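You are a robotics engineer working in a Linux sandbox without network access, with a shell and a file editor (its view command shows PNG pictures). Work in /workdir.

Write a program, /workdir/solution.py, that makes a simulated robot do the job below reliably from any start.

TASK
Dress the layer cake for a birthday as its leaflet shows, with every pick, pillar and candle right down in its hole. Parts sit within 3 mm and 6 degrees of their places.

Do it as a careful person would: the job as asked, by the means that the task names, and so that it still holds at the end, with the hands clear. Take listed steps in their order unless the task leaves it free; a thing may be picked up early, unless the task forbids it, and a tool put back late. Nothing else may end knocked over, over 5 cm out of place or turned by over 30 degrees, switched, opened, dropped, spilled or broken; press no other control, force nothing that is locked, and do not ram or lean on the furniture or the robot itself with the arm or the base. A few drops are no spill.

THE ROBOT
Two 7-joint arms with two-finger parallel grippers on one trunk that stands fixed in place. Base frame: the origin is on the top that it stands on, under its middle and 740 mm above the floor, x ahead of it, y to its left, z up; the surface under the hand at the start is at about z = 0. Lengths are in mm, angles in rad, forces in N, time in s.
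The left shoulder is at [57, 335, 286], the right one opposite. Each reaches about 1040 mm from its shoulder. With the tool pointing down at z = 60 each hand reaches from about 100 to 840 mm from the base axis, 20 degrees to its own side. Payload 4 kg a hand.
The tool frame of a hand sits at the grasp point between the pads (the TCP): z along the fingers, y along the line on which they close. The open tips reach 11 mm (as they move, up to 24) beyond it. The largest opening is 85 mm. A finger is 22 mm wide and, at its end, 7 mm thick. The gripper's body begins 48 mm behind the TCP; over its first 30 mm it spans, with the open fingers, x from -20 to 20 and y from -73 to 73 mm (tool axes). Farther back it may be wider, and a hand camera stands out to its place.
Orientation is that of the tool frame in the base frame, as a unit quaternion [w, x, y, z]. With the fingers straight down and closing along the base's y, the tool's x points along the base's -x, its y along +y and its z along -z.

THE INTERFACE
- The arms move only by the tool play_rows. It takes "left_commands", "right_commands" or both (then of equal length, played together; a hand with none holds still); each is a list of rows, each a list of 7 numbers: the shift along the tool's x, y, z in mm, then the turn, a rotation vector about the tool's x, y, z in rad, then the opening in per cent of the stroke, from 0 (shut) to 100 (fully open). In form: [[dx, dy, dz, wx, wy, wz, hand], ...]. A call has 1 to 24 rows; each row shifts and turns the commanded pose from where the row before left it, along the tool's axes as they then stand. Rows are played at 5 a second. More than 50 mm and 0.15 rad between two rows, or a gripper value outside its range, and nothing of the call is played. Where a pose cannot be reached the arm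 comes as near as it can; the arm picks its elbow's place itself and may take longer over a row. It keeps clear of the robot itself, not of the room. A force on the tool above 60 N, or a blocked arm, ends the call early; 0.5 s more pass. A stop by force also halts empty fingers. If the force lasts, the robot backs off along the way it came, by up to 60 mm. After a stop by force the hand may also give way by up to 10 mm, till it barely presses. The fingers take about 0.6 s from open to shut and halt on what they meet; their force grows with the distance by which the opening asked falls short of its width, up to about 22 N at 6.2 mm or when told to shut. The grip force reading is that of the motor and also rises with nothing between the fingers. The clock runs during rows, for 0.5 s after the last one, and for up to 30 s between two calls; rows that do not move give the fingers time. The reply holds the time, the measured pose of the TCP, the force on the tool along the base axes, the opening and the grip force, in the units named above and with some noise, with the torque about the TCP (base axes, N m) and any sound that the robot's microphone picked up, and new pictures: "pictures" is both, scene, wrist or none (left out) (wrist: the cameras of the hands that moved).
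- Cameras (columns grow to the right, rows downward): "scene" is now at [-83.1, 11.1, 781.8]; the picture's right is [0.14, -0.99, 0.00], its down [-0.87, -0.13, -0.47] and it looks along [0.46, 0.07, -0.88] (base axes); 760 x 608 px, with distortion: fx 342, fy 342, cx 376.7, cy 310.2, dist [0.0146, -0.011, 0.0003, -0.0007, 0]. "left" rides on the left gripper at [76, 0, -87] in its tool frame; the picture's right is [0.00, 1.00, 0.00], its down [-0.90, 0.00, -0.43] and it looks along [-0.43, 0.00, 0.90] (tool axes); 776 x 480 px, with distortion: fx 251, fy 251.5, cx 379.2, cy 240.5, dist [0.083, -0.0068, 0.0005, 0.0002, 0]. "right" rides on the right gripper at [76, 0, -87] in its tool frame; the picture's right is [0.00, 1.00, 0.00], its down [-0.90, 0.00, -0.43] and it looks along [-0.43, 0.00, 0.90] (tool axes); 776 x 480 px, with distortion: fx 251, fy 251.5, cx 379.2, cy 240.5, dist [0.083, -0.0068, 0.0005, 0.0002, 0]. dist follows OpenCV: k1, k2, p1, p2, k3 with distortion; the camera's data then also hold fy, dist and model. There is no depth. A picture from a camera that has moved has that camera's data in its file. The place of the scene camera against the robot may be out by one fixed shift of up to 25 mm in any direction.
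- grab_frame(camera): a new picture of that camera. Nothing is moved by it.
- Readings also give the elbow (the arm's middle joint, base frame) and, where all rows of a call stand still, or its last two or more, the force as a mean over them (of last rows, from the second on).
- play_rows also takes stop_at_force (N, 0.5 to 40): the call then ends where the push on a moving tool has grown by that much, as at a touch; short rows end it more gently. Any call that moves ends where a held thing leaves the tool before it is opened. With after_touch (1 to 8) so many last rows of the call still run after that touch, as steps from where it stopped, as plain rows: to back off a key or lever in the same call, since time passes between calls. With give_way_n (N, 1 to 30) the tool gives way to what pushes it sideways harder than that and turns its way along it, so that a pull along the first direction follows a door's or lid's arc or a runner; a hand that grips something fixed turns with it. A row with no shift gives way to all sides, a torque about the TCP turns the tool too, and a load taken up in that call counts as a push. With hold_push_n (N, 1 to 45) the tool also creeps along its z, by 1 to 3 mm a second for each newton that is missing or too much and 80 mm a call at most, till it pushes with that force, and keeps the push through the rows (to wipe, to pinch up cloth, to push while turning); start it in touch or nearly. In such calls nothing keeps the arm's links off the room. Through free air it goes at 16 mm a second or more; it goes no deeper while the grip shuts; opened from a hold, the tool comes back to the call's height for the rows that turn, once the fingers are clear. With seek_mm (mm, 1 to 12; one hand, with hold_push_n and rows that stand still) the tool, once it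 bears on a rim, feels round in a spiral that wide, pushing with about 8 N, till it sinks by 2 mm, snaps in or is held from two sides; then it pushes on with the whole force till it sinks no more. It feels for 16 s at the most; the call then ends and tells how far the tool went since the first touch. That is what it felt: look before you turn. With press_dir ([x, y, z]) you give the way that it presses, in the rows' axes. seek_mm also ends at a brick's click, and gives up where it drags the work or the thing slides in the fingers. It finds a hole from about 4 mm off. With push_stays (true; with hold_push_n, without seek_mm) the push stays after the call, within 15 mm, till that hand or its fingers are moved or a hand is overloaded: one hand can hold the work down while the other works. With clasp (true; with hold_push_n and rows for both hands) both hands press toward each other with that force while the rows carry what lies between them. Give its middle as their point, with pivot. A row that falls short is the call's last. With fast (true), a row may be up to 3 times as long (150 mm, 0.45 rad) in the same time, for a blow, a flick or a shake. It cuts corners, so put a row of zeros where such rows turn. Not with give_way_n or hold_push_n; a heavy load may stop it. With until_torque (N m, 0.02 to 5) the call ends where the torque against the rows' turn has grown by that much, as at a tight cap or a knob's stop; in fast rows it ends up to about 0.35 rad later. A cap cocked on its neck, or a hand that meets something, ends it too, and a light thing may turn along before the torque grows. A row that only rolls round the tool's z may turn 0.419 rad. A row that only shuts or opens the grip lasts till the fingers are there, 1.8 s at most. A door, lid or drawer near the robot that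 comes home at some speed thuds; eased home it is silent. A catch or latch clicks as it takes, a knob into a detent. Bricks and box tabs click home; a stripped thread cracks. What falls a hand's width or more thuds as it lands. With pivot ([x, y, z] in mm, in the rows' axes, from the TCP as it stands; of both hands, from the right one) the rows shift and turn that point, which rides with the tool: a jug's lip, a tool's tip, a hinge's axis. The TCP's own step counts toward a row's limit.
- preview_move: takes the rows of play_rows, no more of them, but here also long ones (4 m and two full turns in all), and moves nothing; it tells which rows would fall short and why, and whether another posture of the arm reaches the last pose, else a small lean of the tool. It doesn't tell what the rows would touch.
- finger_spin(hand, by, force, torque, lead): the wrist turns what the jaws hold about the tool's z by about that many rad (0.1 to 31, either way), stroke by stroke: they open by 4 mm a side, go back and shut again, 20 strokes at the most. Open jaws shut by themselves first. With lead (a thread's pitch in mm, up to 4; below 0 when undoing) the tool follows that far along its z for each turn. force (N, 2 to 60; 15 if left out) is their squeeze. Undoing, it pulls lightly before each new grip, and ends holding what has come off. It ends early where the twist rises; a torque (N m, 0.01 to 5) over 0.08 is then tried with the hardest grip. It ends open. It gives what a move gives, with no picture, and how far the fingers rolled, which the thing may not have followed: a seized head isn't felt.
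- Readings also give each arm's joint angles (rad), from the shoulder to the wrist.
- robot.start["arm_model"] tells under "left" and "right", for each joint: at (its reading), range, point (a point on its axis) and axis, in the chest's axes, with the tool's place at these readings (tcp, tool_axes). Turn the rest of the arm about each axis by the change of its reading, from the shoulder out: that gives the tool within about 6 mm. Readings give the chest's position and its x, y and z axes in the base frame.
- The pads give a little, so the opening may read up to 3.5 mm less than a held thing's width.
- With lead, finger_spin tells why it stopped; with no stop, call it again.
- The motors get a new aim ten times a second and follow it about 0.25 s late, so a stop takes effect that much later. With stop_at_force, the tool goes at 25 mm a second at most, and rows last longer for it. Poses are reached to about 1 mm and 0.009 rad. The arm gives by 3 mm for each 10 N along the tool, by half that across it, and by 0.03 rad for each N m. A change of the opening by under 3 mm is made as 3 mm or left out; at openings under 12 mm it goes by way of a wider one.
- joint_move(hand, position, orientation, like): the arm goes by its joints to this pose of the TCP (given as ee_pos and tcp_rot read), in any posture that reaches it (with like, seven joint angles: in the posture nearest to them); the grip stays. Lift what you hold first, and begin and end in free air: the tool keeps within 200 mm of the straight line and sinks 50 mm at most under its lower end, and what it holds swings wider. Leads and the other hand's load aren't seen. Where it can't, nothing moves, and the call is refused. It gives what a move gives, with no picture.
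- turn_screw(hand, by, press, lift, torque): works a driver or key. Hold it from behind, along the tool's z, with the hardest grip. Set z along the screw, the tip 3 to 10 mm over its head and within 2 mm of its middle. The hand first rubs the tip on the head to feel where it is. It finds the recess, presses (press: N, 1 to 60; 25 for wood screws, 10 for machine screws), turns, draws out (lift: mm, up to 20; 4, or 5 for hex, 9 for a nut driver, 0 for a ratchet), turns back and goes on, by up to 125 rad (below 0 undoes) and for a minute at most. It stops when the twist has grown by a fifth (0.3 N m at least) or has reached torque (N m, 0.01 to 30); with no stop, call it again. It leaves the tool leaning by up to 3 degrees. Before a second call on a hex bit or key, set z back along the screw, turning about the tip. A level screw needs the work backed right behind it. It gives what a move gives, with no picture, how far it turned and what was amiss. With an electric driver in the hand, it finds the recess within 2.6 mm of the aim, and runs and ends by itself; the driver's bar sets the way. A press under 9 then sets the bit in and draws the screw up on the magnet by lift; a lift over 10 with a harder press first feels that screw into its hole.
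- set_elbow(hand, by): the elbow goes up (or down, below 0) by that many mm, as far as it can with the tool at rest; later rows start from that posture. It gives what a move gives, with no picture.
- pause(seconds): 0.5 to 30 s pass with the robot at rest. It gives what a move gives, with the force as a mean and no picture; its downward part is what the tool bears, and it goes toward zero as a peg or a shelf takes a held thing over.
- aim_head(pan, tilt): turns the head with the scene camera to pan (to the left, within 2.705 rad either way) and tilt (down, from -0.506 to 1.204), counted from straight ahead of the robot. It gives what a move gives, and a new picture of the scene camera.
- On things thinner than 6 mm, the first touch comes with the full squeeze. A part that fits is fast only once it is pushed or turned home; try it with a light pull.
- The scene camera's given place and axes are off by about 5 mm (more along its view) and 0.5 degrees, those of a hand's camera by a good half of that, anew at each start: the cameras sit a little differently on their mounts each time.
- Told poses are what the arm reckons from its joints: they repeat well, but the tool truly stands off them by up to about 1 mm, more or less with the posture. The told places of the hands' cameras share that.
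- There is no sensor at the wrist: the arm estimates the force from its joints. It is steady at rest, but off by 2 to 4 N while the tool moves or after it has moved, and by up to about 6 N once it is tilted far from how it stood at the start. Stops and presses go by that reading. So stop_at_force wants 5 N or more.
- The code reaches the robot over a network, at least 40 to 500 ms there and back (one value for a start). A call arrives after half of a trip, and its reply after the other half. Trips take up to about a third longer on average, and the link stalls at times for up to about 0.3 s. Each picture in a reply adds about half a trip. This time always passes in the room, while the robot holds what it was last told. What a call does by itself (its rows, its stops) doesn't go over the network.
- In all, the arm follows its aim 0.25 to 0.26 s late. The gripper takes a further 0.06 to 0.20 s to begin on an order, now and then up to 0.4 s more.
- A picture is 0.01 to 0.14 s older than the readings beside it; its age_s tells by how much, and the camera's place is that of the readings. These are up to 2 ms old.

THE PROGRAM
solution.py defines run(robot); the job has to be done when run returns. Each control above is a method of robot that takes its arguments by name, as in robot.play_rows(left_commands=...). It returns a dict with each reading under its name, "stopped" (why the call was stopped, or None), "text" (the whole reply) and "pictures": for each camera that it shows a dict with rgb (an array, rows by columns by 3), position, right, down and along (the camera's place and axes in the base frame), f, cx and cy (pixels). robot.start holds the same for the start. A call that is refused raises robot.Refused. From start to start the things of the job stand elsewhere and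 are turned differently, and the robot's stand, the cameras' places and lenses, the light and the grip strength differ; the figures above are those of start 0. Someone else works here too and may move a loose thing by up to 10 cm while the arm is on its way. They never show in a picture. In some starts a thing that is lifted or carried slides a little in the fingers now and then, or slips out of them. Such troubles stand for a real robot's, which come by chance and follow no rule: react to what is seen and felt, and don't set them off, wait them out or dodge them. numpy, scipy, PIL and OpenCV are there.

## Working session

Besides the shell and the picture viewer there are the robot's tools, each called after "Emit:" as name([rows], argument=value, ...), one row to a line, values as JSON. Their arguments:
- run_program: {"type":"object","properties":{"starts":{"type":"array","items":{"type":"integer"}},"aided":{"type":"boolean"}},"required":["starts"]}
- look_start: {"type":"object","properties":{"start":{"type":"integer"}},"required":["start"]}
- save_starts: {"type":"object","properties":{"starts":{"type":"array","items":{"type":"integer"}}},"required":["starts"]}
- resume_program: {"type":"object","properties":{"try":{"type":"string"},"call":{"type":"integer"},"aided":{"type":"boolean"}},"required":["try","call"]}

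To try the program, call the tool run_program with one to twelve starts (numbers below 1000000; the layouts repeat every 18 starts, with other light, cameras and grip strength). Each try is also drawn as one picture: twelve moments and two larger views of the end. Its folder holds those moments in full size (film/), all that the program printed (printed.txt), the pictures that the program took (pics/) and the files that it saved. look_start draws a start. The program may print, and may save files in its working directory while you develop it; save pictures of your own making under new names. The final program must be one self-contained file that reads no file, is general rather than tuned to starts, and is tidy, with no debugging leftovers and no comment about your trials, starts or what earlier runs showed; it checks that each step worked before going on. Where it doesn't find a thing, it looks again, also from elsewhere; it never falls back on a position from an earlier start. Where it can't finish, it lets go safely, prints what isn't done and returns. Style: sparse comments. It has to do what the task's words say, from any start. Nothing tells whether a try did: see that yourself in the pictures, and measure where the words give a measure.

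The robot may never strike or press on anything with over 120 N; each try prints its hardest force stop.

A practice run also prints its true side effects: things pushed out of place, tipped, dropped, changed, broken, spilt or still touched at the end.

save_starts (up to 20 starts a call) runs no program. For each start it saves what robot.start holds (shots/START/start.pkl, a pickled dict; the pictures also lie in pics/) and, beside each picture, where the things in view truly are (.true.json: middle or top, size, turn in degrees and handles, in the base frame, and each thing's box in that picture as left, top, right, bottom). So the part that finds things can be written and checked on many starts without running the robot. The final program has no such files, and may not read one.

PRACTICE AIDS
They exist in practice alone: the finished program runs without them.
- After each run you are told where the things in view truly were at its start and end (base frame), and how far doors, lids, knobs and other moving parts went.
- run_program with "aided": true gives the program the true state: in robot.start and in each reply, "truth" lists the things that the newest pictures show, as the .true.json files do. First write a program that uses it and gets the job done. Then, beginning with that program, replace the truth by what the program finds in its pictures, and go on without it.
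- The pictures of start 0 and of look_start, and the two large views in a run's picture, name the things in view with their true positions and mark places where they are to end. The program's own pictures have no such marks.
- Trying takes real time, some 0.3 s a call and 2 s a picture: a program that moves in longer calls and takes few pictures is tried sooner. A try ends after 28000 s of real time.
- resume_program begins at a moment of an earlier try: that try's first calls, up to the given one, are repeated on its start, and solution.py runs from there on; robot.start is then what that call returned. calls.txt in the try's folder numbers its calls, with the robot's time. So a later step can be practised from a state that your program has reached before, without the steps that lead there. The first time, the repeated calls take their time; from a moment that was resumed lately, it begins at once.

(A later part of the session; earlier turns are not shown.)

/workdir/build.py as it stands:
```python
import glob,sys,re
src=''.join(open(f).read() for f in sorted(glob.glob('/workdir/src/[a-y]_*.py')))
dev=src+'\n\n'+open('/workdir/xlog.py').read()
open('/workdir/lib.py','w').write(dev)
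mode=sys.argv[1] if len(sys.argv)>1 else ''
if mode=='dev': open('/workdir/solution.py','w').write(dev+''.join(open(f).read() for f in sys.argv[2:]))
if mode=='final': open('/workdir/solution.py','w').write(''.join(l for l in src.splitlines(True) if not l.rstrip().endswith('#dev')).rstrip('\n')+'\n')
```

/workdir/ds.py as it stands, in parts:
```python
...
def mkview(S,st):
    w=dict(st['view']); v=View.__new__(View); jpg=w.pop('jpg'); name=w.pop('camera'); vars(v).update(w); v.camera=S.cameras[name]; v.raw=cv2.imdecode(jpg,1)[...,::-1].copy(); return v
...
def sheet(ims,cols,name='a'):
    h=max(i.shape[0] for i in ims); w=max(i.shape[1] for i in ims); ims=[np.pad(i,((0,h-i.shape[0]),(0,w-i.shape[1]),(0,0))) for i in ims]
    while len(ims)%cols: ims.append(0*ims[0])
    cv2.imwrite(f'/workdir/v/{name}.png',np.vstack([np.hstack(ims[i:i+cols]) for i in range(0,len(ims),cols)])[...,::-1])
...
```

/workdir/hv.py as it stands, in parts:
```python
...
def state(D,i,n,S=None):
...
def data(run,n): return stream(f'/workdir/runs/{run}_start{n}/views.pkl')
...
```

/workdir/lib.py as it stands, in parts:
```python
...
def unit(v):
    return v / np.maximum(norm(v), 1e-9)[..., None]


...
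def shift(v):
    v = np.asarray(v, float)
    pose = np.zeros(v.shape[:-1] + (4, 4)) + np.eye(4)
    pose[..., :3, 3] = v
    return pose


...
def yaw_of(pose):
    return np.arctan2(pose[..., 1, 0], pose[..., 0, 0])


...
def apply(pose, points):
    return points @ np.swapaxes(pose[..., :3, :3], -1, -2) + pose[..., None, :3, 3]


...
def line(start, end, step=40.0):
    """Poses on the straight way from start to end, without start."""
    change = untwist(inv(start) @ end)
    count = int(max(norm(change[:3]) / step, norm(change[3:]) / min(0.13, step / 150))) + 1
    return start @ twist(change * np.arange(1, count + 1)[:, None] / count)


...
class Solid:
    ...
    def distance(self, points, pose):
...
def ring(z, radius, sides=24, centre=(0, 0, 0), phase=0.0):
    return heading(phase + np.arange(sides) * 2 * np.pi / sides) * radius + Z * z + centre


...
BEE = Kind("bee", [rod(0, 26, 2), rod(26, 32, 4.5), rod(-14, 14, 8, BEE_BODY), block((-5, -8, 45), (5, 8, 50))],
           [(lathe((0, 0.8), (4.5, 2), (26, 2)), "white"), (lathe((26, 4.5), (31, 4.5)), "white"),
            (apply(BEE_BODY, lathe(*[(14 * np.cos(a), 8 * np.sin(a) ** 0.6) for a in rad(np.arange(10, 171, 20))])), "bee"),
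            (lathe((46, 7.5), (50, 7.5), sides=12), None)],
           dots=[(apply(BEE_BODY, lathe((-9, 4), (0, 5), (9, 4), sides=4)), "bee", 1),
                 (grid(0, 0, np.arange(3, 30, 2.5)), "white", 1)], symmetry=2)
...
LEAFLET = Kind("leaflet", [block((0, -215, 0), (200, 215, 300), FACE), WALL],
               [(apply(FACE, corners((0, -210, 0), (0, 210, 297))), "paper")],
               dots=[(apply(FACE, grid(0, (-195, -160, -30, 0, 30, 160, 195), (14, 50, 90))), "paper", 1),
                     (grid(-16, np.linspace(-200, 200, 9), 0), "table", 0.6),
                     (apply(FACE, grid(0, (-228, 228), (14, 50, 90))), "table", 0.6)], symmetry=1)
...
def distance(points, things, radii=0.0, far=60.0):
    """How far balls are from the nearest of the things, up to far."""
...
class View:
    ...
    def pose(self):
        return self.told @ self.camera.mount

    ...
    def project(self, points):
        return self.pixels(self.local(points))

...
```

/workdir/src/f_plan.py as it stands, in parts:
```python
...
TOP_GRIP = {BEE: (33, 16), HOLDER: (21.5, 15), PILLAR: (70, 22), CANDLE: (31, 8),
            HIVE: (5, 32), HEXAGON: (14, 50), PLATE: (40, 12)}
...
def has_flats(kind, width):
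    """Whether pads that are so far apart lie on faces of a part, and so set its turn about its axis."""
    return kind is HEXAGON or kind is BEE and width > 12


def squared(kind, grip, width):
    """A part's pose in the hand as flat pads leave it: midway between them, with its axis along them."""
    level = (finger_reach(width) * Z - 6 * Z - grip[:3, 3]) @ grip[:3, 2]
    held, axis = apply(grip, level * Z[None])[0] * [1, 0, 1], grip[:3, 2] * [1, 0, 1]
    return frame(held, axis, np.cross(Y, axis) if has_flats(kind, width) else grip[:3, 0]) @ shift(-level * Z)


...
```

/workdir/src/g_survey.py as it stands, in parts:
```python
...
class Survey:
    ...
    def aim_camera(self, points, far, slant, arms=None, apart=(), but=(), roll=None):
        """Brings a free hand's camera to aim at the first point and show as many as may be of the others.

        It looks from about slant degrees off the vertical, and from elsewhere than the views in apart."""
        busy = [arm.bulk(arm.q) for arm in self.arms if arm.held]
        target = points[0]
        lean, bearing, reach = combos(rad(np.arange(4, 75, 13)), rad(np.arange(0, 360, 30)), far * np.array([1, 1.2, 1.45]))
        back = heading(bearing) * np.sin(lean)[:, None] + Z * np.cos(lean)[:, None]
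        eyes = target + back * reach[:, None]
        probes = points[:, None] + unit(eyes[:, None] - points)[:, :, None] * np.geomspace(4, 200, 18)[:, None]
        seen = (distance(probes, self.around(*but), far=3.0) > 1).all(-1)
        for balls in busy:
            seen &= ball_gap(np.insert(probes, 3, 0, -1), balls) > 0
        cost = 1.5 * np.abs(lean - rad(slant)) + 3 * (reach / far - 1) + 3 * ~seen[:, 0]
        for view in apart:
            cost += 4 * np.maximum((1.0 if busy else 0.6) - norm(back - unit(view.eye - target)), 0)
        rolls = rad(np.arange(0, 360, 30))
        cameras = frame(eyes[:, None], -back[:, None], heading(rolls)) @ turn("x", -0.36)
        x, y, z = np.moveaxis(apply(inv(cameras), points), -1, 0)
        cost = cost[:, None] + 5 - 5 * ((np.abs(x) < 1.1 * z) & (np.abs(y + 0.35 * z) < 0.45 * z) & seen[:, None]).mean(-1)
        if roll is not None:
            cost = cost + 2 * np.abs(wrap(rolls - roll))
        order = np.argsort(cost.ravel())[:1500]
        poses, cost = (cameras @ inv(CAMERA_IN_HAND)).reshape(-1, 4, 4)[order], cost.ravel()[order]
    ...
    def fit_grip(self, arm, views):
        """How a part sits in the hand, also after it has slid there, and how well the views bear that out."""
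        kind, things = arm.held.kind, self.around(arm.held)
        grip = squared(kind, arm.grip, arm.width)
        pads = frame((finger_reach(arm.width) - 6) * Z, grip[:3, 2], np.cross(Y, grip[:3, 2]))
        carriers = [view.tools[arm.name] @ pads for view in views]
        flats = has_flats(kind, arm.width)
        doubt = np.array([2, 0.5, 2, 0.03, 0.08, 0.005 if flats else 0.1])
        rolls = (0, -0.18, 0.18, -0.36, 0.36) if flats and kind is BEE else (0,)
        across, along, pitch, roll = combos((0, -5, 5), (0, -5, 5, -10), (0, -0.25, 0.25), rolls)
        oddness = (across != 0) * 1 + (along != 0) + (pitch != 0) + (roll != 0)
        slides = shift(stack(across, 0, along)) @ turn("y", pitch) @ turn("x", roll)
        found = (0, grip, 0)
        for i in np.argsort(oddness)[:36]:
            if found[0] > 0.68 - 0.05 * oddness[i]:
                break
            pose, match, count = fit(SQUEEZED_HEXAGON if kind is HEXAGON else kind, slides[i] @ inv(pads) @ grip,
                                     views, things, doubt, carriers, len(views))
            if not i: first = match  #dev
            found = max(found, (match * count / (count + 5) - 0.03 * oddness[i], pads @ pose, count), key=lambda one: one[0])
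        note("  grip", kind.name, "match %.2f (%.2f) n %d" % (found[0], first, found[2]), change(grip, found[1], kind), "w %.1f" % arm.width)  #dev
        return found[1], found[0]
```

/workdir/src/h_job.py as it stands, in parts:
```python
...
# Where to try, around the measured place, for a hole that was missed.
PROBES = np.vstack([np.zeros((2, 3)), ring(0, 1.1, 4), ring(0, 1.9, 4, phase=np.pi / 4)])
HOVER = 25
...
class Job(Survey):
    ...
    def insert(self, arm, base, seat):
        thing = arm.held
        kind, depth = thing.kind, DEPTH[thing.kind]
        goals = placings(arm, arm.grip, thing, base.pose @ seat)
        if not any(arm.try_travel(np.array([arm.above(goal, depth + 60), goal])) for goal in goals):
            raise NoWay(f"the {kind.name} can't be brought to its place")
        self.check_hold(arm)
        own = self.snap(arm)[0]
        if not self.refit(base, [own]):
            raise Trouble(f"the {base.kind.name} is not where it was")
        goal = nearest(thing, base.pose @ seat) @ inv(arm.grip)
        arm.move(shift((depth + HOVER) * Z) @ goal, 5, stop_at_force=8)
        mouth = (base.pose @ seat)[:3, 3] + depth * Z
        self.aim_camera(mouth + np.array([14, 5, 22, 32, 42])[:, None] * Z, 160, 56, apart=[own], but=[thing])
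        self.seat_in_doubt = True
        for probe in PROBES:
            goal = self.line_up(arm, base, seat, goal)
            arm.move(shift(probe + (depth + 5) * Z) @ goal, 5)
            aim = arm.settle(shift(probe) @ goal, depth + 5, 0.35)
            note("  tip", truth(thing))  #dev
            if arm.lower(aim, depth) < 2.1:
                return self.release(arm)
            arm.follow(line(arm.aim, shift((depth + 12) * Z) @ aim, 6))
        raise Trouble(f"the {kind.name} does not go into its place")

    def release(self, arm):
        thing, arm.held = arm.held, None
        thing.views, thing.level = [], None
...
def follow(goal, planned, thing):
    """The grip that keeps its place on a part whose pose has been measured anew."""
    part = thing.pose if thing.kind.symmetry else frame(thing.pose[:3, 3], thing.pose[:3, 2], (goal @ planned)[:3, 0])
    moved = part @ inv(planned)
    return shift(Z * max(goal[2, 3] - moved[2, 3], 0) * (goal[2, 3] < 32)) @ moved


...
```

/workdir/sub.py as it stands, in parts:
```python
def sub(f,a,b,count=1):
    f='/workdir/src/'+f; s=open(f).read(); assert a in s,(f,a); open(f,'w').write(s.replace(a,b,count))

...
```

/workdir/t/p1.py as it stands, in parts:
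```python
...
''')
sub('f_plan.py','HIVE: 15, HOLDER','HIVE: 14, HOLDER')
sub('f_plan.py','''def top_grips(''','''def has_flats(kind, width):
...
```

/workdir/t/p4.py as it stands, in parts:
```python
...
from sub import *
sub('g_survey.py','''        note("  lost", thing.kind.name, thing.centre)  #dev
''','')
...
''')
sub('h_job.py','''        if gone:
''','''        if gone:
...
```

View /workdir/v/a.png

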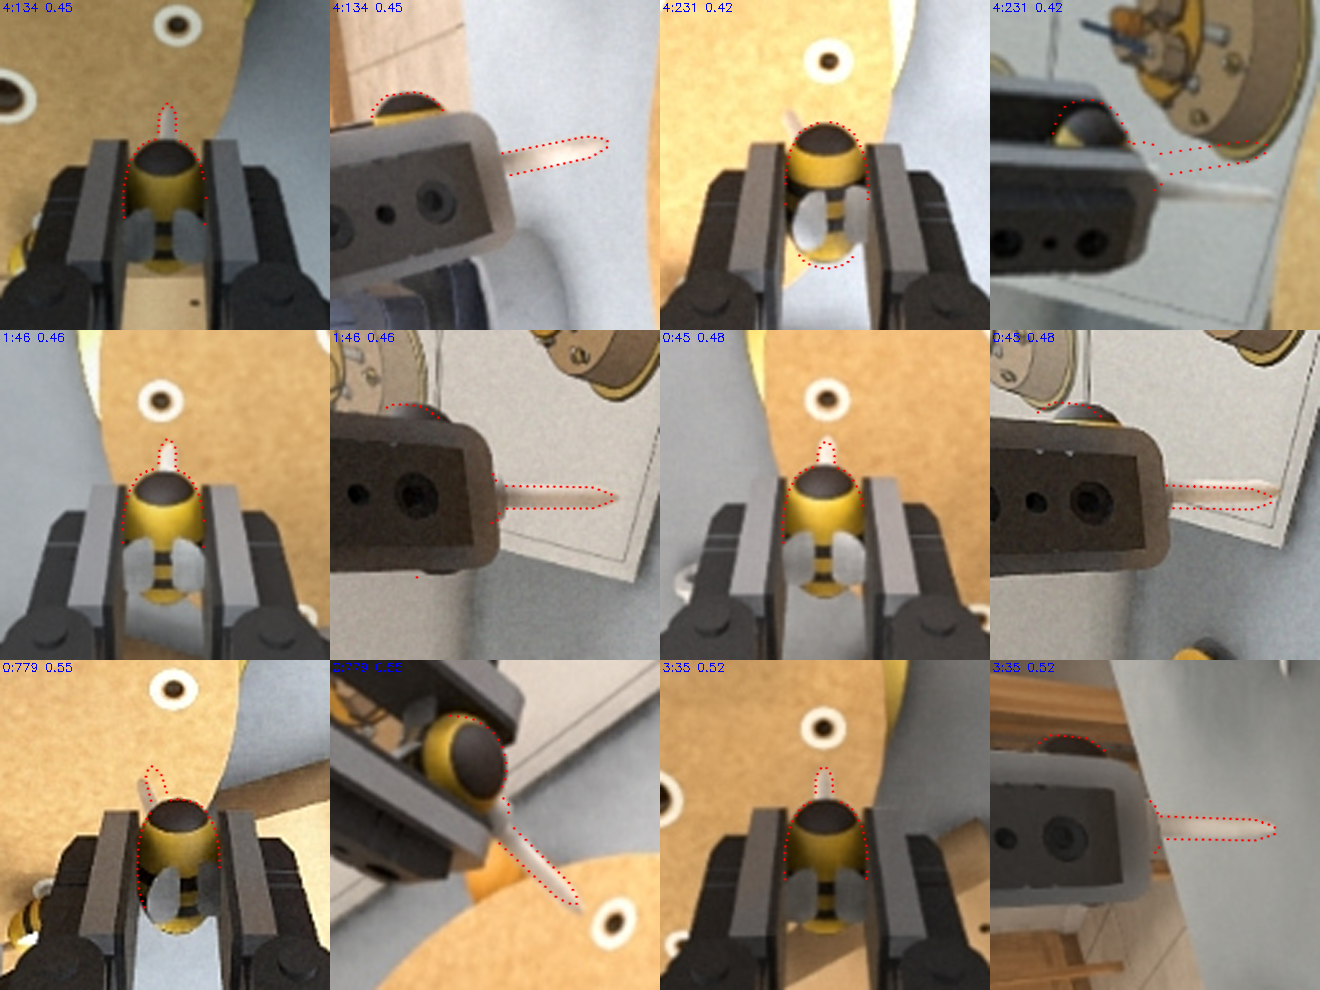

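```bash
cd /workdir && cat > t/p5.py <<'E'
import sys; sys.path.insert(0,'/workdir')
from sub import *
sub('g_survey.py','''        probes = points[:, None] + unit(eyes[:, None] - points)[:, :, None] * np.geomspace(4, 200, 18)[:, None]
''','''        rays = unit(eyes[:, None] - points)[:, :, None] * np.geomspace(4, 200, 18)[:, None]
        probes = points[:, None] + rays
''')
sub('g_survey.py','''        for view in apart:
''','''        if busy:
            # White spikes show best against the cake.
            cost += 3 * (distance(points[:, None] - rays, [t for t in self.things if t.placed]).min(-1) > 0).mean(-1)
        for view in apart:
''')
sub('g_survey.py','''        flats = has_flats(kind, arm.width)
        doubt = np.array([2, 0.5, 2, 0.03, 0.08, 0.005 if flats else 0.1])
        rolls = (0, -0.18, 0.18, -0.36, 0.36) if flats and kind is BEE else (0,)
''','''        doubt = np.array([2, 0.5, 2, 0.03, 0.08, 0.005 if has_flats(kind, arm.width) else 0.1])
        rolls = (0, -0.12, 0.12, -0.24, 0.24, -0.36, 0.36) if is_askew(kind, arm.width) else (0,)
''')
sub('f_plan.py','''def squared(''','''def is_askew(kind, width):
    """Whether the pads bear on the edges of a bee's body."""
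    return kind is BEE and width > TOP_GRIP[BEE][1] + 0.3


def squared(''')
sub('h_job.py','''PROBES = np.vstack([np.zeros((2, 3)), ring(0, 1.1, 4), ring(0, 1.9, 4, phase=np.pi / 4)])''','''PROBES = np.vstack([np.zeros((2, 3)), ring(0, 1.2, 4)])''')
sub('h_job.py','''            arm.follow(line(arm.aim, shift((depth + 12) * Z) @ aim, 6))
''','''            arm.follow(line(arm.aim, shift((depth + 12) * Z) @ aim, 6))
            if is_askew(kind, arm.width):
                arm.use = "move"
                break
''')
E
python t/p5.py; python build.py; sed -i 's/    Arm.feel=.*/    Arm.lower=lambda s,goal,d: (s.play(line(s.aim,goal,10)),0)[1]; lib.misplacement=lambda *a:0/' dry.py; timeout 550 python dry.py 012 74 v 2>&1 | tail -32
```

```text
!!  no bee is to be seen
FAIL bee no bee is to be seen
   bee t 0 cpu 0.0 {'pic': 22, 'rows': 124, 'jm': 2}
  plan left hand over w 12 gap 7.3 [-0.    0.02 -1.  ] [-18.   0.  19.] [1. 0. 0.]
   pillar t 45 cpu 2.4 {'pic': 23, 'rows': 157, 'jm': 2}
  plan right place w 22 gap 15.0 [ 0.  0. -1.] [ 0.    0.   94.26] [-0.  0. -1.]
   pillar t 45 cpu 9.5 {'pic': 24, 'rows': 189, 'jm': 2}
  plan right place w 22 gap 15.0 [ 0.  0. -1.] [ 0.    0.   94.26] [-0. -0. -1.]
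   pillar t 38 cpu 13.6 {'pic': 25, 'rows': 217, 'jm': 2}
  plan left place w 12 gap 15.0 [ 0.  0. -1.] [ 0.   0.  64.5] [-0.  0. -1.]
   plate t 33 cpu 4.0 {'pic': 26, 'rows': 239, 'jm': 2}
  plan left place w 50 gap 14.9 [ 0.13 -0.22 -0.97] [ 5.4   0.   35.24] [-0.26 -0.   -0.97]
   hexagon cake t 45 cpu 1.5 {'pic': 27, 'rows': 269, 'jm': 2}
  plan left place w 50 gap 13.0 [ 0. -0. -1.] [-0.    0.   35.16] [-0. -0. -1.]
   hexagon cake t 55 cpu 1.7 {'pic': 28, 'rows': 301, 'jm': 2}
  plan left place w 50 gap 15.0 [-0.  0. -1.] [ 0.    0.   35.16] [-0.  0. -1.]
   hexagon cake t 40 cpu 1.6 {'pic': 29, 'rows': 329, 'jm': 2}
  plan left place w 32 gap 7.0 [-0.  0. -1.] [ 0.    0.   28.57] [-0. -0. -1.]
   hive t 44 cpu 2.0 {'pic': 30, 'rows': 358, 'jm': 2}
  plan right hand over w 4 gap 6.1 [-0.04 -0.01 -1.  ] [-2.29  0.   20.88] [ 1. -0.  0.]
   holder t 69 cpu 3.3 {'pic': 31, 'rows': 398, 'jm': 3}
  plan right hand over w 4 gap 5.5 [ 0.01  0.   -1.  ] [-2.29  0.   20.88] [ 1. -0.  0.]
   holder t 73 cpu 3.7 {'pic': 32, 'rows': 435, 'jm': 5}
  plan right hand over w 4 gap 2.5 [-0.04  0.17 -0.99] [-2.29  0.   21.88] [ 1. -0.  0.]
   holder t 57 cpu 2.2 {'pic': 33, 'rows': 473, 'jm': 5}
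  plan left place w 8 gap 9.0 [ 0.  0. -1.] [ 0.    0.   55.47] [-0. -0. -1.]
   candle t 42 cpu 1.7 {'pic': 34, 'rows': 501, 'jm': 5}
  plan left place w 8 gap 8.9 [ 0.  0. -1.] [ 0.    0.   55.47] [-0. -0. -1.]
   candle t 40 cpu 1.9 {'pic': 35, 'rows': 527, 'jm': 5}
  plan left place w 8 gap 8.9 [ 0.  0. -1.] [ 0.   -0.   55.47] [-0. -0. -1.]
   candle t 32 cpu 1.2 {'pic': 36, 'rows': 550, 'jm': 5}
74 end 891 [array([500., 330., 230.]), array([ 473., -480.,  340.])] cpu 72
```

```bash
cd /workdir && ls ONLY_SURVEY 2>/dev/null; python build.py dev && python -c "import solution" && rm -rf src_020 && cp -r src src_020 && grep -n "is_askew" src/*.py
```

```text
src/f_plan.py:21:def is_askew(kind, width):
src/g_survey.py:351:        rolls = (0, -0.12, 0.12, -0.24, 0.24, -0.36, 0.36) if is_askew(kind, arm.width) else (0,)
src/h_job.py:234:            if is_askew(kind, arm.width):
```

Emit:
run_program(starts=[6,7,8,9,10,11], aided=true)

```text
start 6: the program ran to its end; ended at 3619 s after 1852 calls; force stops 1, the hardest at 60 N; side effects: party holder is still touched; picture: runs/020_start6/film.png
truly, at the start (base frame, mm): layer cake middle [335.0, -40.0, 39.0], turned -90.0 degrees; cake pillar middle [357.0, 270.0, 50.0], turned -90.0 degrees; cake pillar middle [357.0, 215.0, 50.0], turned -90.0 degrees; cake pillar middle [357.0, 112.0, 11.0], turned 63.0 degrees; honeycomb plate middle [577.0, 250.0, 37.0], turned -174.0 degrees; hexagon cake middle [246.0, -241.0, 18.0], turned -72.0 degrees; candle holder middle [483.0, -190.0, 8.0], turned -43.0 degrees; birthday candle middle [429.0, -215.0, 36.0], turned -100.0 degrees; hexagon cake middle [261.0, -332.0, 18.0], turned -8.0 degrees; candle holder middle [163.0, -422.0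, 8.0], turned -78.0 degrees; birthday candle middle [421.0, -265.0, 36.0], turned -100.0 degrees; hexagon cake middle [269.0, -444.0, 18.0], turned 34.0 degrees; candle holder middle [166.0, -315.0, 8.0], turned -4.0 degrees; birthday candle middle [412.0, -314.0, 36.0], turned -100.0 degrees; sugar bee middle [205.0, 289.0, 8.0], turned 75.0 degrees; sugar bee middle [317.0, 428.0, 8.0], turned -146.0 degrees
truly, at the end (base frame, mm): layer cake middle [335.0, -40.0, 39.0], turned -90.0 degrees; honeycomb plate middle [336.0, -40.0, 157.0], turned 150.0 degrees; hexagon cake middle [295.0, -41.0, 152.0], turned -30.0 degrees; candle holder middle [483.0, -190.0, 8.0], turned -43.0 degrees; birthday candle middle [429.0, -215.0, 36.0], turned -100.0 degrees; hexagon cake middle [357.0, -76.0, 152.0], turned -150.0 degrees; candle holder middle [235.0, -482.0, 7.0], turned -64.0 degrees; birthday candle middle [421.0, -265.0, 36.0], turned -100.0 degrees; hexagon cake middle [357.0, -3.0, 152.0], turned 91.0 degrees; candle holder middle [164.0, -314.0, 281.0], turned -4.0 degrees; birthday candle middle [412.0, -314.0, 36.0], turned -100.0 degrees; sugar bee middle [256.0, -86.0, 75.0], turned 120.0 degrees; sugar bee middle [335.0, -132.0, 75.0], turned -180.0 degrees; sugar bee middle [256.0, 6.0, 75.0], turned -120.0 degrees; toy rolling pin middle [220.0, -830.0, 16.0], turned -87.0 degrees; low wooden block middle [397.0, -261.0, 13.0], turned -100.0 degrees
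Not done: holder, candle (the left arm did not get there: None).

start 7: the program ran to its end; ended at 2229 s after 1531 calls; force stops 0; side effects: none; picture: runs/020_start7/film.png
truly, at the start (base frame, mm): layer cake middle [335.0, 60.0, 39.0], turned -90.0 degrees; cake pillar middle [357.0, 370.0, 50.0], turned -90.0 degrees; cake pillar middle [357.0, 315.0, 50.0], turned -90.0 degrees; cake pillar middle [357.0, 260.0, 50.0], turned -90.0 degrees; honeycomb plate middle [549.0, 326.0, 37.0], turned 37.0 degrees; hexagon cake middle [206.0, -117.0, 18.0], turned -81.0 degrees; candle holder middle [334.0, -90.0, 7.0], turned 168.0 degrees; birthday candle middle [376.0, -135.0, 36.0], turned -95.0 degrees; hexagon cake middle [155.0, -244.0, 18.0], turned -80.0 degrees; candle holder middle [267.0, -364.0, 8.0], turned 11.0 degrees; birthday candle middle [372.0, -185.0, 36.0], turned -95.0 degrees; hexagon cake middle [115.0, -164.0, 18.0], turned -100.0 degrees; candle holder middle [163.0, 37.0, 8.0], turned 166.0 degrees; birthday candle middle [368.0, -234.0, 36.0], turned -95.0 degrees; sugar bee middle [186.0, 429.0, 8.0], turned -139.0 degrees; sugar bee middle [329.0, 442.0, 8.0], turned 11.0 degrees
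truly, at the end (base frame, mm): layer cake middle [335.0, 60.0, 39.0], turned -90.0 degrees; cake pillar middle [382.0, 61.0, 87.0], turned -157.0 degrees; cake pillar middle [313.0, 21.0, 87.0], turned -9.0 degrees; honeycomb plate middle [336.0, 61.0, 157.0], turned 30.0 degrees; hexagon cake middle [295.0, 61.0, 152.0], turned 90.0 degrees; candle holder middle [356.0, 24.0, 169.0], turned 35.0 degrees; birthday candle middle [357.0, 95.0, 203.0], turned -82.0 degrees; hexagon cake middle [357.0, 24.0, 152.0], turned -149.0 degrees; candle holder middle [356.0, 95.0, 169.0], turned 10.0 degrees; birthday candle middle [295.0, 61.0, 203.0], turned -103.0 degrees; hexagon cake middle [356.0, 95.0, 152.0], turned -89.0 degrees; candle holder middle [295.0, 61.0, 169.0], turned 90.0 degrees; birthday candle middle [357.0, 24.0, 203.0], turned -123.0 degrees; sugar bee middle [414.0, 106.0, 75.0], turned -60.0 degrees; sugar bee middle [255.0, 107.0, 75.0], turned -120.0 degrees; sugar bee middle [335.0, 153.0, 75.0], turned -180.0 degrees

start 8: the program ran to its end; ended at 2650 s after 1626 calls; force stops 0; side effects: none; picture: runs/020_start8/film.png
truly, at the start (base frame, mm): layer cake middle [337.0, 72.0, 39.0], turned -90.0 degrees; cake pillar middle [289.0, 503.0, 11.0], turned -119.0 degrees; cake pillar middle [343.0, 295.0, 50.0], turned -87.0 degrees; cake pillar middle [346.0, 240.0, 50.0], turned -87.0 degrees; honeycomb plate middle [565.0, 383.0, 37.0], turned 169.0 degrees; hexagon cake middle [237.0, -120.0, 18.0], turned -73.0 degrees; candle holder middle [407.0, -127.0, 8.0], turned -18.0 degrees; birthday candle middle [374.0, -130.0, 36.0], turned -90.0 degrees; hexagon cake middle [149.0, -173.0, 18.0], turned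 -58.0 degrees; candle holder middle [302.0, -113.0, 7.0], turned -21.0 degrees; birthday candle middle [374.0, -180.0, 36.0], turned -90.0 degrees; hexagon cake middle [199.0, -256.0, 18.0], turned 99.0 degrees; candle holder middle [456.0, -182.0, 8.0], turned 119.0 degrees; birthday candle middle [374.0, -230.0, 36.0], turned -90.0 degrees; sugar bee middle [68.0, 238.0, 8.0], turned -113.0 degrees; sugar bee middle [525.0, 187.0, 23.0], turned -92.0 degrees
truly, at the end (base frame, mm): layer cake middle [337.0, 72.0, 39.0], turned -90.0 degrees; honeycomb plate middle [337.0, 73.0, 157.0], turned 30.0 degrees; hexagon cake middle [357.0, 36.0, 152.0], turned -30.0 degrees; candle holder middle [295.0, 72.0, 169.0], turned -124.0 degrees; birthday candle middle [357.0, 37.0, 203.0], turned -155.0 degrees; hexagon cake middle [357.0, 109.0, 152.0], turned 90.0 degrees; candle holder middle [357.0, 37.0, 169.0], turned -50.0 degrees; birthday candle middle [294.0, 72.0, 203.0], turned -150.0 degrees; hexagon cake middle [295.0, 72.0, 152.0], turned -30.0 degrees; candle holder middle [357.0, 110.0, 169.0], turned -176.0 degrees; birthday candle middle [356.0, 110.0, 203.0], turned -57.0 degrees; sugar bee middle [337.0, 164.0, 75.0], turned 0.0 degrees; sugar bee middle [416.0, 27.0, 75.0], turned 60.0 degrees; sugar bee middle [337.0, -20.0, 75.0], turned -180.0 degrees; sugar bee middle [257.0, 26.0, 75.0], turned 120.0 degrees; sugar bee middle [416.0, 119.0, 75.0], turned -59.0 degrees

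start 9: the program ran to its end; ended at 240 s after 97 calls; force stops 1, the hardest at 92 N; side effects: press drainer was pushed out of place; party block a is still touched; picture: runs/020_start9/film.png
truly, at the start (base frame, mm): layer cake middle [335.0, -40.0, 39.0], turned -90.0 degrees; cake pillar middle [449.0, 362.0, 11.0], turned -136.0 degrees; cake pillar middle [357.0, 215.0, 50.0], turned -90.0 degrees; cake pillar middle [392.0, 111.0, 11.0], turned -87.0 degrees; honeycomb plate middle [460.0, 215.0, 37.0], turned -90.0 degrees; hexagon cake middle [91.0, -47.0, 18.0], turned 3.0 degrees; candle holder middle [434.0, -402.0, 8.0], turned -63.0 degrees; birthday candle middle [368.0, -246.0, 36.0], turned -95.0 degrees; hexagon cake middle [119.0, -204.0, 18.0], turned -95.0 degrees; candle holder middle [162.0, -71.0, 8.0], turned -2.0 degrees; birthday candle middle [364.0, -296.0, 36.0], turned -95.0 degrees; hexagon cake middle [272.0, -419.0, 18.0], turned 177.0 degrees; candle holder middle [422.0, -322.0, 8.0], turned 115.0 degrees; birthday candle middle [359.0, -346.0, 36.0], turned -95.0 degrees; sugar bee middle [331.0, 299.0, 9.0], turned -1.0 degrees; sugar bee middle [476.0, 115.0, 19.0], turned 117.0 degrees
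truly, at the end (base frame, mm): layer cake middle [211.0, -97.0, 39.0], turned -75.0 degrees; cake pillar middle [427.0, 496.0, 11.0], turned 47.0 degrees; honeycomb plate middle [301.0, 564.0, 37.0], turned -153.0 degrees; hexagon cake middle [70.0, -46.0, 18.0], turned -12.0 degrees; candle holder middle [434.0, -402.0, 8.0], turned -63.0 degrees; birthday candle middle [368.0, -246.0, 36.0], turned -95.0 degrees; hexagon cake middle [112.0, -212.0, 18.0], turned -90.0 degrees; candle holder middle [81.0, -102.0, 7.0], turned 175.0 degrees; birthday candle middle [364.0, -296.0, 36.0], turned -95.0 degrees; hexagon cake middle [272.0, -419.0, 18.0], turned 177.0 degrees; candle holder middle [422.0, -322.0, 8.0], turned 115.0 degrees; birthday candle middle [359.0, -346.0, 36.0], turned -95.0 degrees; sugar bee middle [5.0, 135.0, 6.0], turned 80.0 degrees; sugar bee middle [-6.0, 94.0, 6.0], turned -99.0 degrees; sugar beehive middle [249.0, -261.0, 17.0], turned 55.0 degrees; cake leaflet middle [203.0, 95.0, 101.0], turned -52.0 degrees
Not done: bee, pillar, plate, hexagon cake, hive, holder, candle (the left arm did not get there: stopped in row 11 (left hand): the force on the tool passed its limit at 92 N (the readings are from after the stop); the commanded pose is now the measured one).

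start 10: the program ran to its end; ended at 2913 s after 1637 calls; force stops 0; side effects: none; picture: runs/020_start10/film.png
truly, at the start (base frame, mm): layer cake middle [287.0, 15.0, 39.0], turned -91.0 degrees; cake pillar middle [372.0, 436.0, 11.0], turned 35.0 degrees; cake pillar middle [329.0, 248.0, 50.0], turned -91.0 degrees; cake pillar middle [328.0, 193.0, 50.0], turned -91.0 degrees; honeycomb plate middle [551.0, 305.0, 37.0], turned 97.0 degrees; hexagon cake middle [75.0, -138.0, 18.0], turned -172.0 degrees; candle holder middle [447.0, -108.0, 8.0], turned -145.0 degrees; birthday candle middle [380.0, -182.0, 36.0], turned -106.0 degrees; hexagon cake middle [205.0, -233.0, 18.0], turned -65.0 degrees; candle holder middle [444.0, -239.0, 8.0], turned 83.0 degrees; birthday candle middle [366.0, -231.0, 36.0], turned -106.0 degrees; hexagon cake middle [195.0, -358.0, 18.0], turned 123.0 degrees; candle holder middle [120.0, -224.0, 8.0], turned 136.0 degrees; birthday candle middle [353.0, -279.0, 36.0], turned -106.0 degrees; sugar bee middle [260.0, 352.0, 8.0], turned 85.0 degrees; sugar bee middle [191.0, 275.0, 23.0], turned 71.0 degrees
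truly, at the end (base frame, mm): layer cake middle [287.0, 15.0, 39.0], turned -91.0 degrees; honeycomb plate middle [286.0, 14.0, 157.0], turned 30.0 degrees; hexagon cake middle [308.0, 50.0, 152.0], turned 90.0 degrees; candle holder middle [305.0, -22.0, 169.0], turned -99.0 degrees; birthday candle middle [246.0, 15.0, 203.0], turned 154.0 degrees; hexagon cake middle [246.0, 15.0, 152.0], turned 89.0 degrees; candle holder middle [246.0, 15.0, 169.0], turned 55.0 degrees; birthday candle middle [306.0, -22.0, 203.0], turned 165.0 degrees; hexagon cake middle [306.0, -22.0, 152.0], turned 151.0 degrees; candle holder middle [308.0, 50.0, 169.0], turned 28.0 degrees; birthday candle middle [308.0, 50.0, 203.0], turned -9.0 degrees; sugar bee middle [209.0, 62.0, 75.0], turned -121.0 degrees; sugar bee middle [191.0, 275.0, 23.0], turned 71.0 degrees; sugar bee middle [289.0, 107.0, 75.0], turned -1.0 degrees; sugar bee middle [368.0, 60.0, 75.0], turned -61.0 degrees; sugar bee middle [286.0, -77.0, 75.0], turned -1.0 degrees

start 11: the program ran to its end; ended at 2862 s after 1728 calls; force stops 0; side effects: none; picture: runs/020_start11/film.png
truly, at the start (base frame, mm): layer cake middle [335.0, 160.0, 39.0], turned -90.0 degrees; cake pillar middle [357.0, 470.0, 50.0], turned -90.0 degrees; cake pillar middle [357.0, 415.0, 50.0], turned -90.0 degrees; cake pillar middle [392.0, 304.0, 11.0], turned 37.0 degrees; honeycomb plate middle [561.0, 446.0, 37.0], turned 69.0 degrees; hexagon cake middle [125.0, 41.0, 18.0], turned -84.0 degrees; candle holder middle [251.0, -143.0, 8.0], turned -54.0 degrees; birthday candle middle [398.0, -6.0, 36.0], turned -86.0 degrees; hexagon cake middle [354.0, -235.0, 18.0], turned -84.0 degrees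; candle holder middle [502.0, 126.0, 8.0], turned 164.0 degrees; birthday candle middle [402.0, -56.0, 36.0], turned -86.0 degrees; hexagon cake middle [115.0, -160.0, 18.0], turned 85.0 degrees; candle holder middle [250.0, -98.0, 8.0], turned 52.0 degrees; birthday candle middle [405.0, -106.0, 36.0], turned -86.0 degrees; sugar bee middle [299.0, 533.0, 8.0], turned -34.0 degrees; sugar bee middle [187.0, 359.0, 8.0], turned 2.0 degrees
truly, at the end (base frame, mm): layer cake middle [335.0, 160.0, 39.0], turned -90.0 degrees; cake pillar middle [313.0, 200.0, 87.0], turned 98.0 degrees; honeycomb plate middle [336.0, 160.0, 157.0], turned 30.0 degrees; hexagon cake middle [357.0, 196.0, 152.0], turned 90.0 degrees; candle holder middle [358.0, 125.0, 169.0], turned -40.0 degrees; birthday candle middle [297.0, 160.0, 203.0], turned -83.0 degrees; hexagon cake middle [357.0, 125.0, 152.0], turned -151.0 degrees; candle holder middle [358.0, 196.0, 169.0], turned -142.0 degrees; birthday candle middle [358.0, 196.0, 203.0], turned -30.0 degrees; hexagon cake middle [296.0, 160.0, 152.0], turned 90.0 degrees; candle holder middle [296.0, 160.0, 169.0], turned -176.0 degrees; birthday candle middle [358.0, 125.0, 203.0], turned -46.0 degrees; sugar bee middle [336.0, 68.0, 75.0], turned 0.0 degrees; sugar bee middle [414.0, 206.0, 75.0], turned -60.0 degrees; sugar bee middle [255.0, 206.0, 75.0], turned 60.0 degrees; sugar bee middle [255.0, 114.0, 75.0], turned 121.0 degrees
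```

```bash
cd /workdir; cut -c1-250 runs/020_start9/log.txt | head -70
```

```text
  64  31  15   cake 0.55 0.55 [ 0.2  0.1 -0. ] 0.4 
  64  31  15   table [ -71. -642.    0.] [-406.  -602.4    0. ]
  64  31  15   cand plate 0.68 [459. 216.  36.] 1.0
  64  31  15   cand rack 0.65 [304. 216.  21.] 1.0
  64  31  15   cand hexagon cake 0.66 [ 91. -45.  18.] 1.0
  64  31  15   cand hexagon cake 0.64 [ 117. -202.   18.] 1.0
  64  31  15   cand hexagon cake 0.52 [ 269. -417.   18.] 1.0
  64  31  15   cand rack 0.43 [ 338. -290.   14.] 1.0
  64  31  15   cand hexagon cake 0.25 [ 337. -226.   18.] 1.0
  64  31  15   cand bee 0.45 [476. 116.  18.] -0.71
  64  31  15   cand bee 0.43 [261.  74.  10.] 0.34
  64  31  15   cand pillar 0.7 [358. 217.  50.] 1.0
  64  31  15   cand pillar 0.65 [392. 112.  11.] -0.02
  64  31  15   cand pillar 0.29 [357. 113.  11.] -0.02
  64  31  15   cand holder 0.72 [162. -70.   8.] -0.0
  64  31  15   cand candle 0.62 [ 366. -246.   35.] 1.0
  64  31  15   cand candle 0.59 [ 357. -344.   35.] 1.0
  64  31  15   cand candle 0.57 [ 362. -296.   35.] 1.0
  64  31  15   explore [ 250. -252.   18.] ['hive', 'bee', 'pillar', 'holder']
  76  34  17   cake 0.55 0.55 [ 0.5  0.2 -0. ] 0.4 
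  76  34  17   cand hive 0.63 [ 249. -261.   17.] 1.0
  76  34  17   cand holder 0.38 [ 425. -322.    8.] -0.0
  76  34  17   explore [214. 303.   7.] ['bee', 'pillar', 'holder']
  89  38  19   cake 0.54 0.54 [ 0.4  0.2 -0. ] 0.4 
  89  38  19   cand bee 0.59 [188. 162.   8.] -0.0
  89  38  19   cand bee 0.44 [214. 318.  10.] 0.34
  89  38  19   explore [451. 372.   7.] ['bee', 'pillar', 'holder']
  94  41  21   cake 0.55 0.55 [ 0.3  0.1 -0. ] 0.4 
  94  41  21   anew bee [476. 116.  18.] 0.45 -> 0.47 d [-0.1  0.  -0. ] [-0.   0.  -4.5]
  94  41  21   cand pillar 0.69 [449. 362.  11.] -0.02
  94  41  21   explore [58. 96.  9.] ['bee', 'holder']
 100  44  23   cake 0.50 0.50 [ 2.3 -0.1 -0. ] 0.2 
 100  44  23   cand bee 0.64 [44. 95.  8.] 0.0
 100  44  23   explore [ 430. -408.    7.] ['bee', 'holder']
 107  47  25   cake 0.54 0.54 [ 0.5  0.2 -0. ] 0.4 
 107  47  25   anew holder [ 425. -322.    8.] 0.38 -> 0.57 d [-2.3  0.6  0. ] [-0.   0.   6.8]
 107  47  25   cand holder 0.52 [ 434. -402.    8.] 0.0
 107  47  25   explore [ 151. -489.    8.] ['bee']
 112  50  27   cake 0.53 0.53 [ 0.5  0.1 -0. ] 0.3 
 112  50  27   anew hive [ 249. -261.   17.] 0.63 -> 0.61 d [ 0.1  0.  -0. ] [-0.   0.  -8.5]
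 112  50  27   explore [  49. -186.    8.] ['bee']
 121  54  29   cake 0.51 0.51 [ 1.9 -0.3 -0. ] -0.4 
 121  54  29   explore [340. 303.   9.] ['bee']
 135  56  29 STOP play_rows stopped in row 24 (right hand): the arm was blocked (hand on something outside); the comma
 135  56  29    at {'left_ee_pos': [473.1, 480.3, 339.6], 'left_ft_force': [0.2, -1.6, 0.9], 'left_joint angles': [-0.415, 0.312, -0.093, 1.379, 0.031, 1.452, -1.246], 'right_ee_pos': [354.9, 270.1, 184.6], 'right_ft_force': [-3.1, -0.5, 6.7], 'right
 135  57  30 !!  the right arm did not get there: stopped in row 24 (right hand): the arm was blocked (hand on something outside); the commanded pose is now the measured one
 140  58  30   explore [340. 303.   9.] ['bee']
 147  61  32   cake 0.07 0.53 [-69.8   1.   -0. ] 15.7 MOVED
 147  61  32   lost bee [260.8  74.3   9.5]
 147  61  32   lost bee [187.7 162.2   8. ]
 147  61  32   anew bee [214. 318.  10.] 0.44 -> 0.44 d [-0.2 -0.1 -0. ] [ 0.   0.  -0.1]
 147  61  32   cand bee 0.31 [226. 322.   8.] -0.0
 147  61  32   cand holder 0.38 [301. 378.   8.] 0.0
 147  61  32   cand holder 0.36 [316. 328.   8.] 0.0
 147  61  32   cand holder 0.34 [354. 375.   8.] 0.0
 147  61  32   cand holder 0.3 [337. 344.   8.] -0.0
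 147  61  32   cand holder 0.29 [398. 430.   8.] -0.0
 147  61  32   cand holder 0.29 [342. 406.   8.] -0.0
 147  61  32   cand holder 0.28 [344. 410.   8.] 0.0
 147  61  32   cand holder 0.27 [403. 360.   8.] 0.0
 147  61  32   cand holder 0.21 [386. 352.   8.] -0.0
 147  61  32   explore [256.  96.   9.] ['bee']
 162  66  34   cake 0.31 0.11 [-0.3  0.7 -0. ] -0.6 
 162  66  34   anew bee [476. 116.  18.] 0.47 -> 0.34 d [ 0. -0. -0.] [-0.  0.  0.]
 162  66  34   anew bee [213. 318.  10.] 0.44 -> 0.00 
 162  66  34   explore [202. 309.   9.] ['bee']
 171  68  34 !!  the right arm did not get there: None
 175  69  34   cand bee 0.29 [226. 323.   8.] -0.0
 175  69  34   explore [325. 453.   9.] ['bee']
 181  72  36   cake 0.55 0.55 [ 0.7  0.1 -0. ] -1.0 
```

View /workdir/runs/020_start9/film.png

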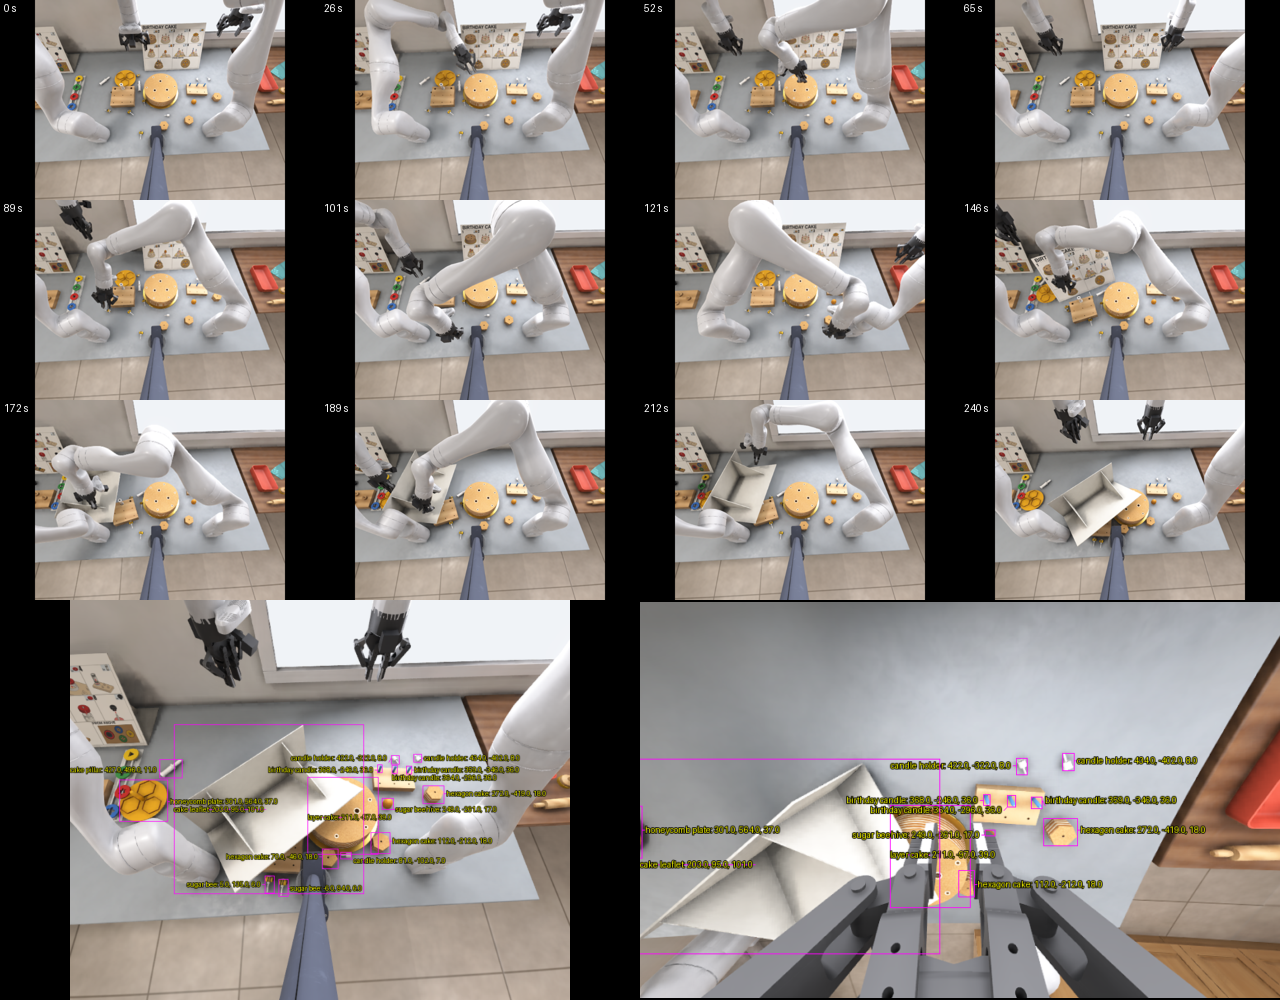

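```bash
cd /workdir && grep -A1 "STOP" runs/020_start9/log.txt | head -2 | cut -c1-600; sed -n 52,58p runs/020_start9/calls.txt; cat > t/g6.py <<'E'
import sys; sys.path.insert(0,'/workdir')
from hv import *
D=data('020',9); S=state(D,28,9)
for a in S.arms: print(a.name,a.q,a.pose[:3,3],a.pose[:3,2],a.pose[:3,0])
print('leaflet',S.leaflet.pose[:3,3],np.degrees(yaw_of(S.leaflet.pose)))
print([ (t['name'],t['centre'],t['yaw'],t.get('size')) for d in D[:29] for t in d['truth'] or [] if 'leaflet' in t['name']][:2])
ims=[]
for i in(14,29):
    v=mkview(S,D[i]); im=v.raw.copy()
    for p in v.project(apply(S.leaflet.pose,LEAFLET.solids[0].skin)): cv2.circle(im,tuple(p.round().astype(int).tolist()),1,(255,0,0),-1)
    ims.append(im)
sheet(ims,2)
S2=state(D,29,9)
for a in S2.arms: print(a.name,a.q,a.pose[:3,3],a.pose[:3,2],a.pose[:3,0])
E
python t/g6.py
```

```text
 135  56  29 STOP play_rows stopped in row 24 (right hand): the arm was blocked (hand on something outside); the comma
 135  56  29    at {'left_ee_pos': [473.1, 480.3, 339.6], 'left_ft_force': [0.2, -1.6, 0.9], 'left_joint angles': [-0.415, 0.312, -0.093, 1.379, 0.031, 1.452, -1.246], 'right_ee_pos': [354.9, 270.1, 184.6], 'right_ft_force': [-3.1, -0.5, 6.7], 'right_joint angles': [1.026, 0.878, -0.127, 0.906, 0.026, 1.234, -1.126]} {}
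52 121.0 s play_rows
53 121.9 s play_rows
54 122.2 s grab_frame
55 128.2 s play_rows
56 135.1 s play_rows
57 135.3 s grab_frame
58 140.1 s play_rows
left [ 1.18  0.76 -0.61  1.51  0.23  0.97 -1.78] [  13.5 -185.8  130.8] [-0.21 -0.   -0.98] [ 0.98 -0.   -0.21]
right [-0.67  0.38  0.05  1.64 -0.02  1.13  0.2 ] [ 396.9 -613.1  230.3] [-0.  0. -1.] [ 0.87 -0.5  -0.  ]
leaflet [ 533.41 -145.48    0.68] -0.10365497997923555
[]
left [-0.42  0.31 -0.09  1.38  0.03  1.45 -1.24] [472.9 480.5 339.7] [-0. -0. -1.] [ 0.  1. -0.]
right [-0.67  0.38  0.05  1.64 -0.02  1.13  0.2 ] [ 397.1 -613.1  230.2] [-0.  0. -1.] [ 0.87 -0.5  -0.  ]
```

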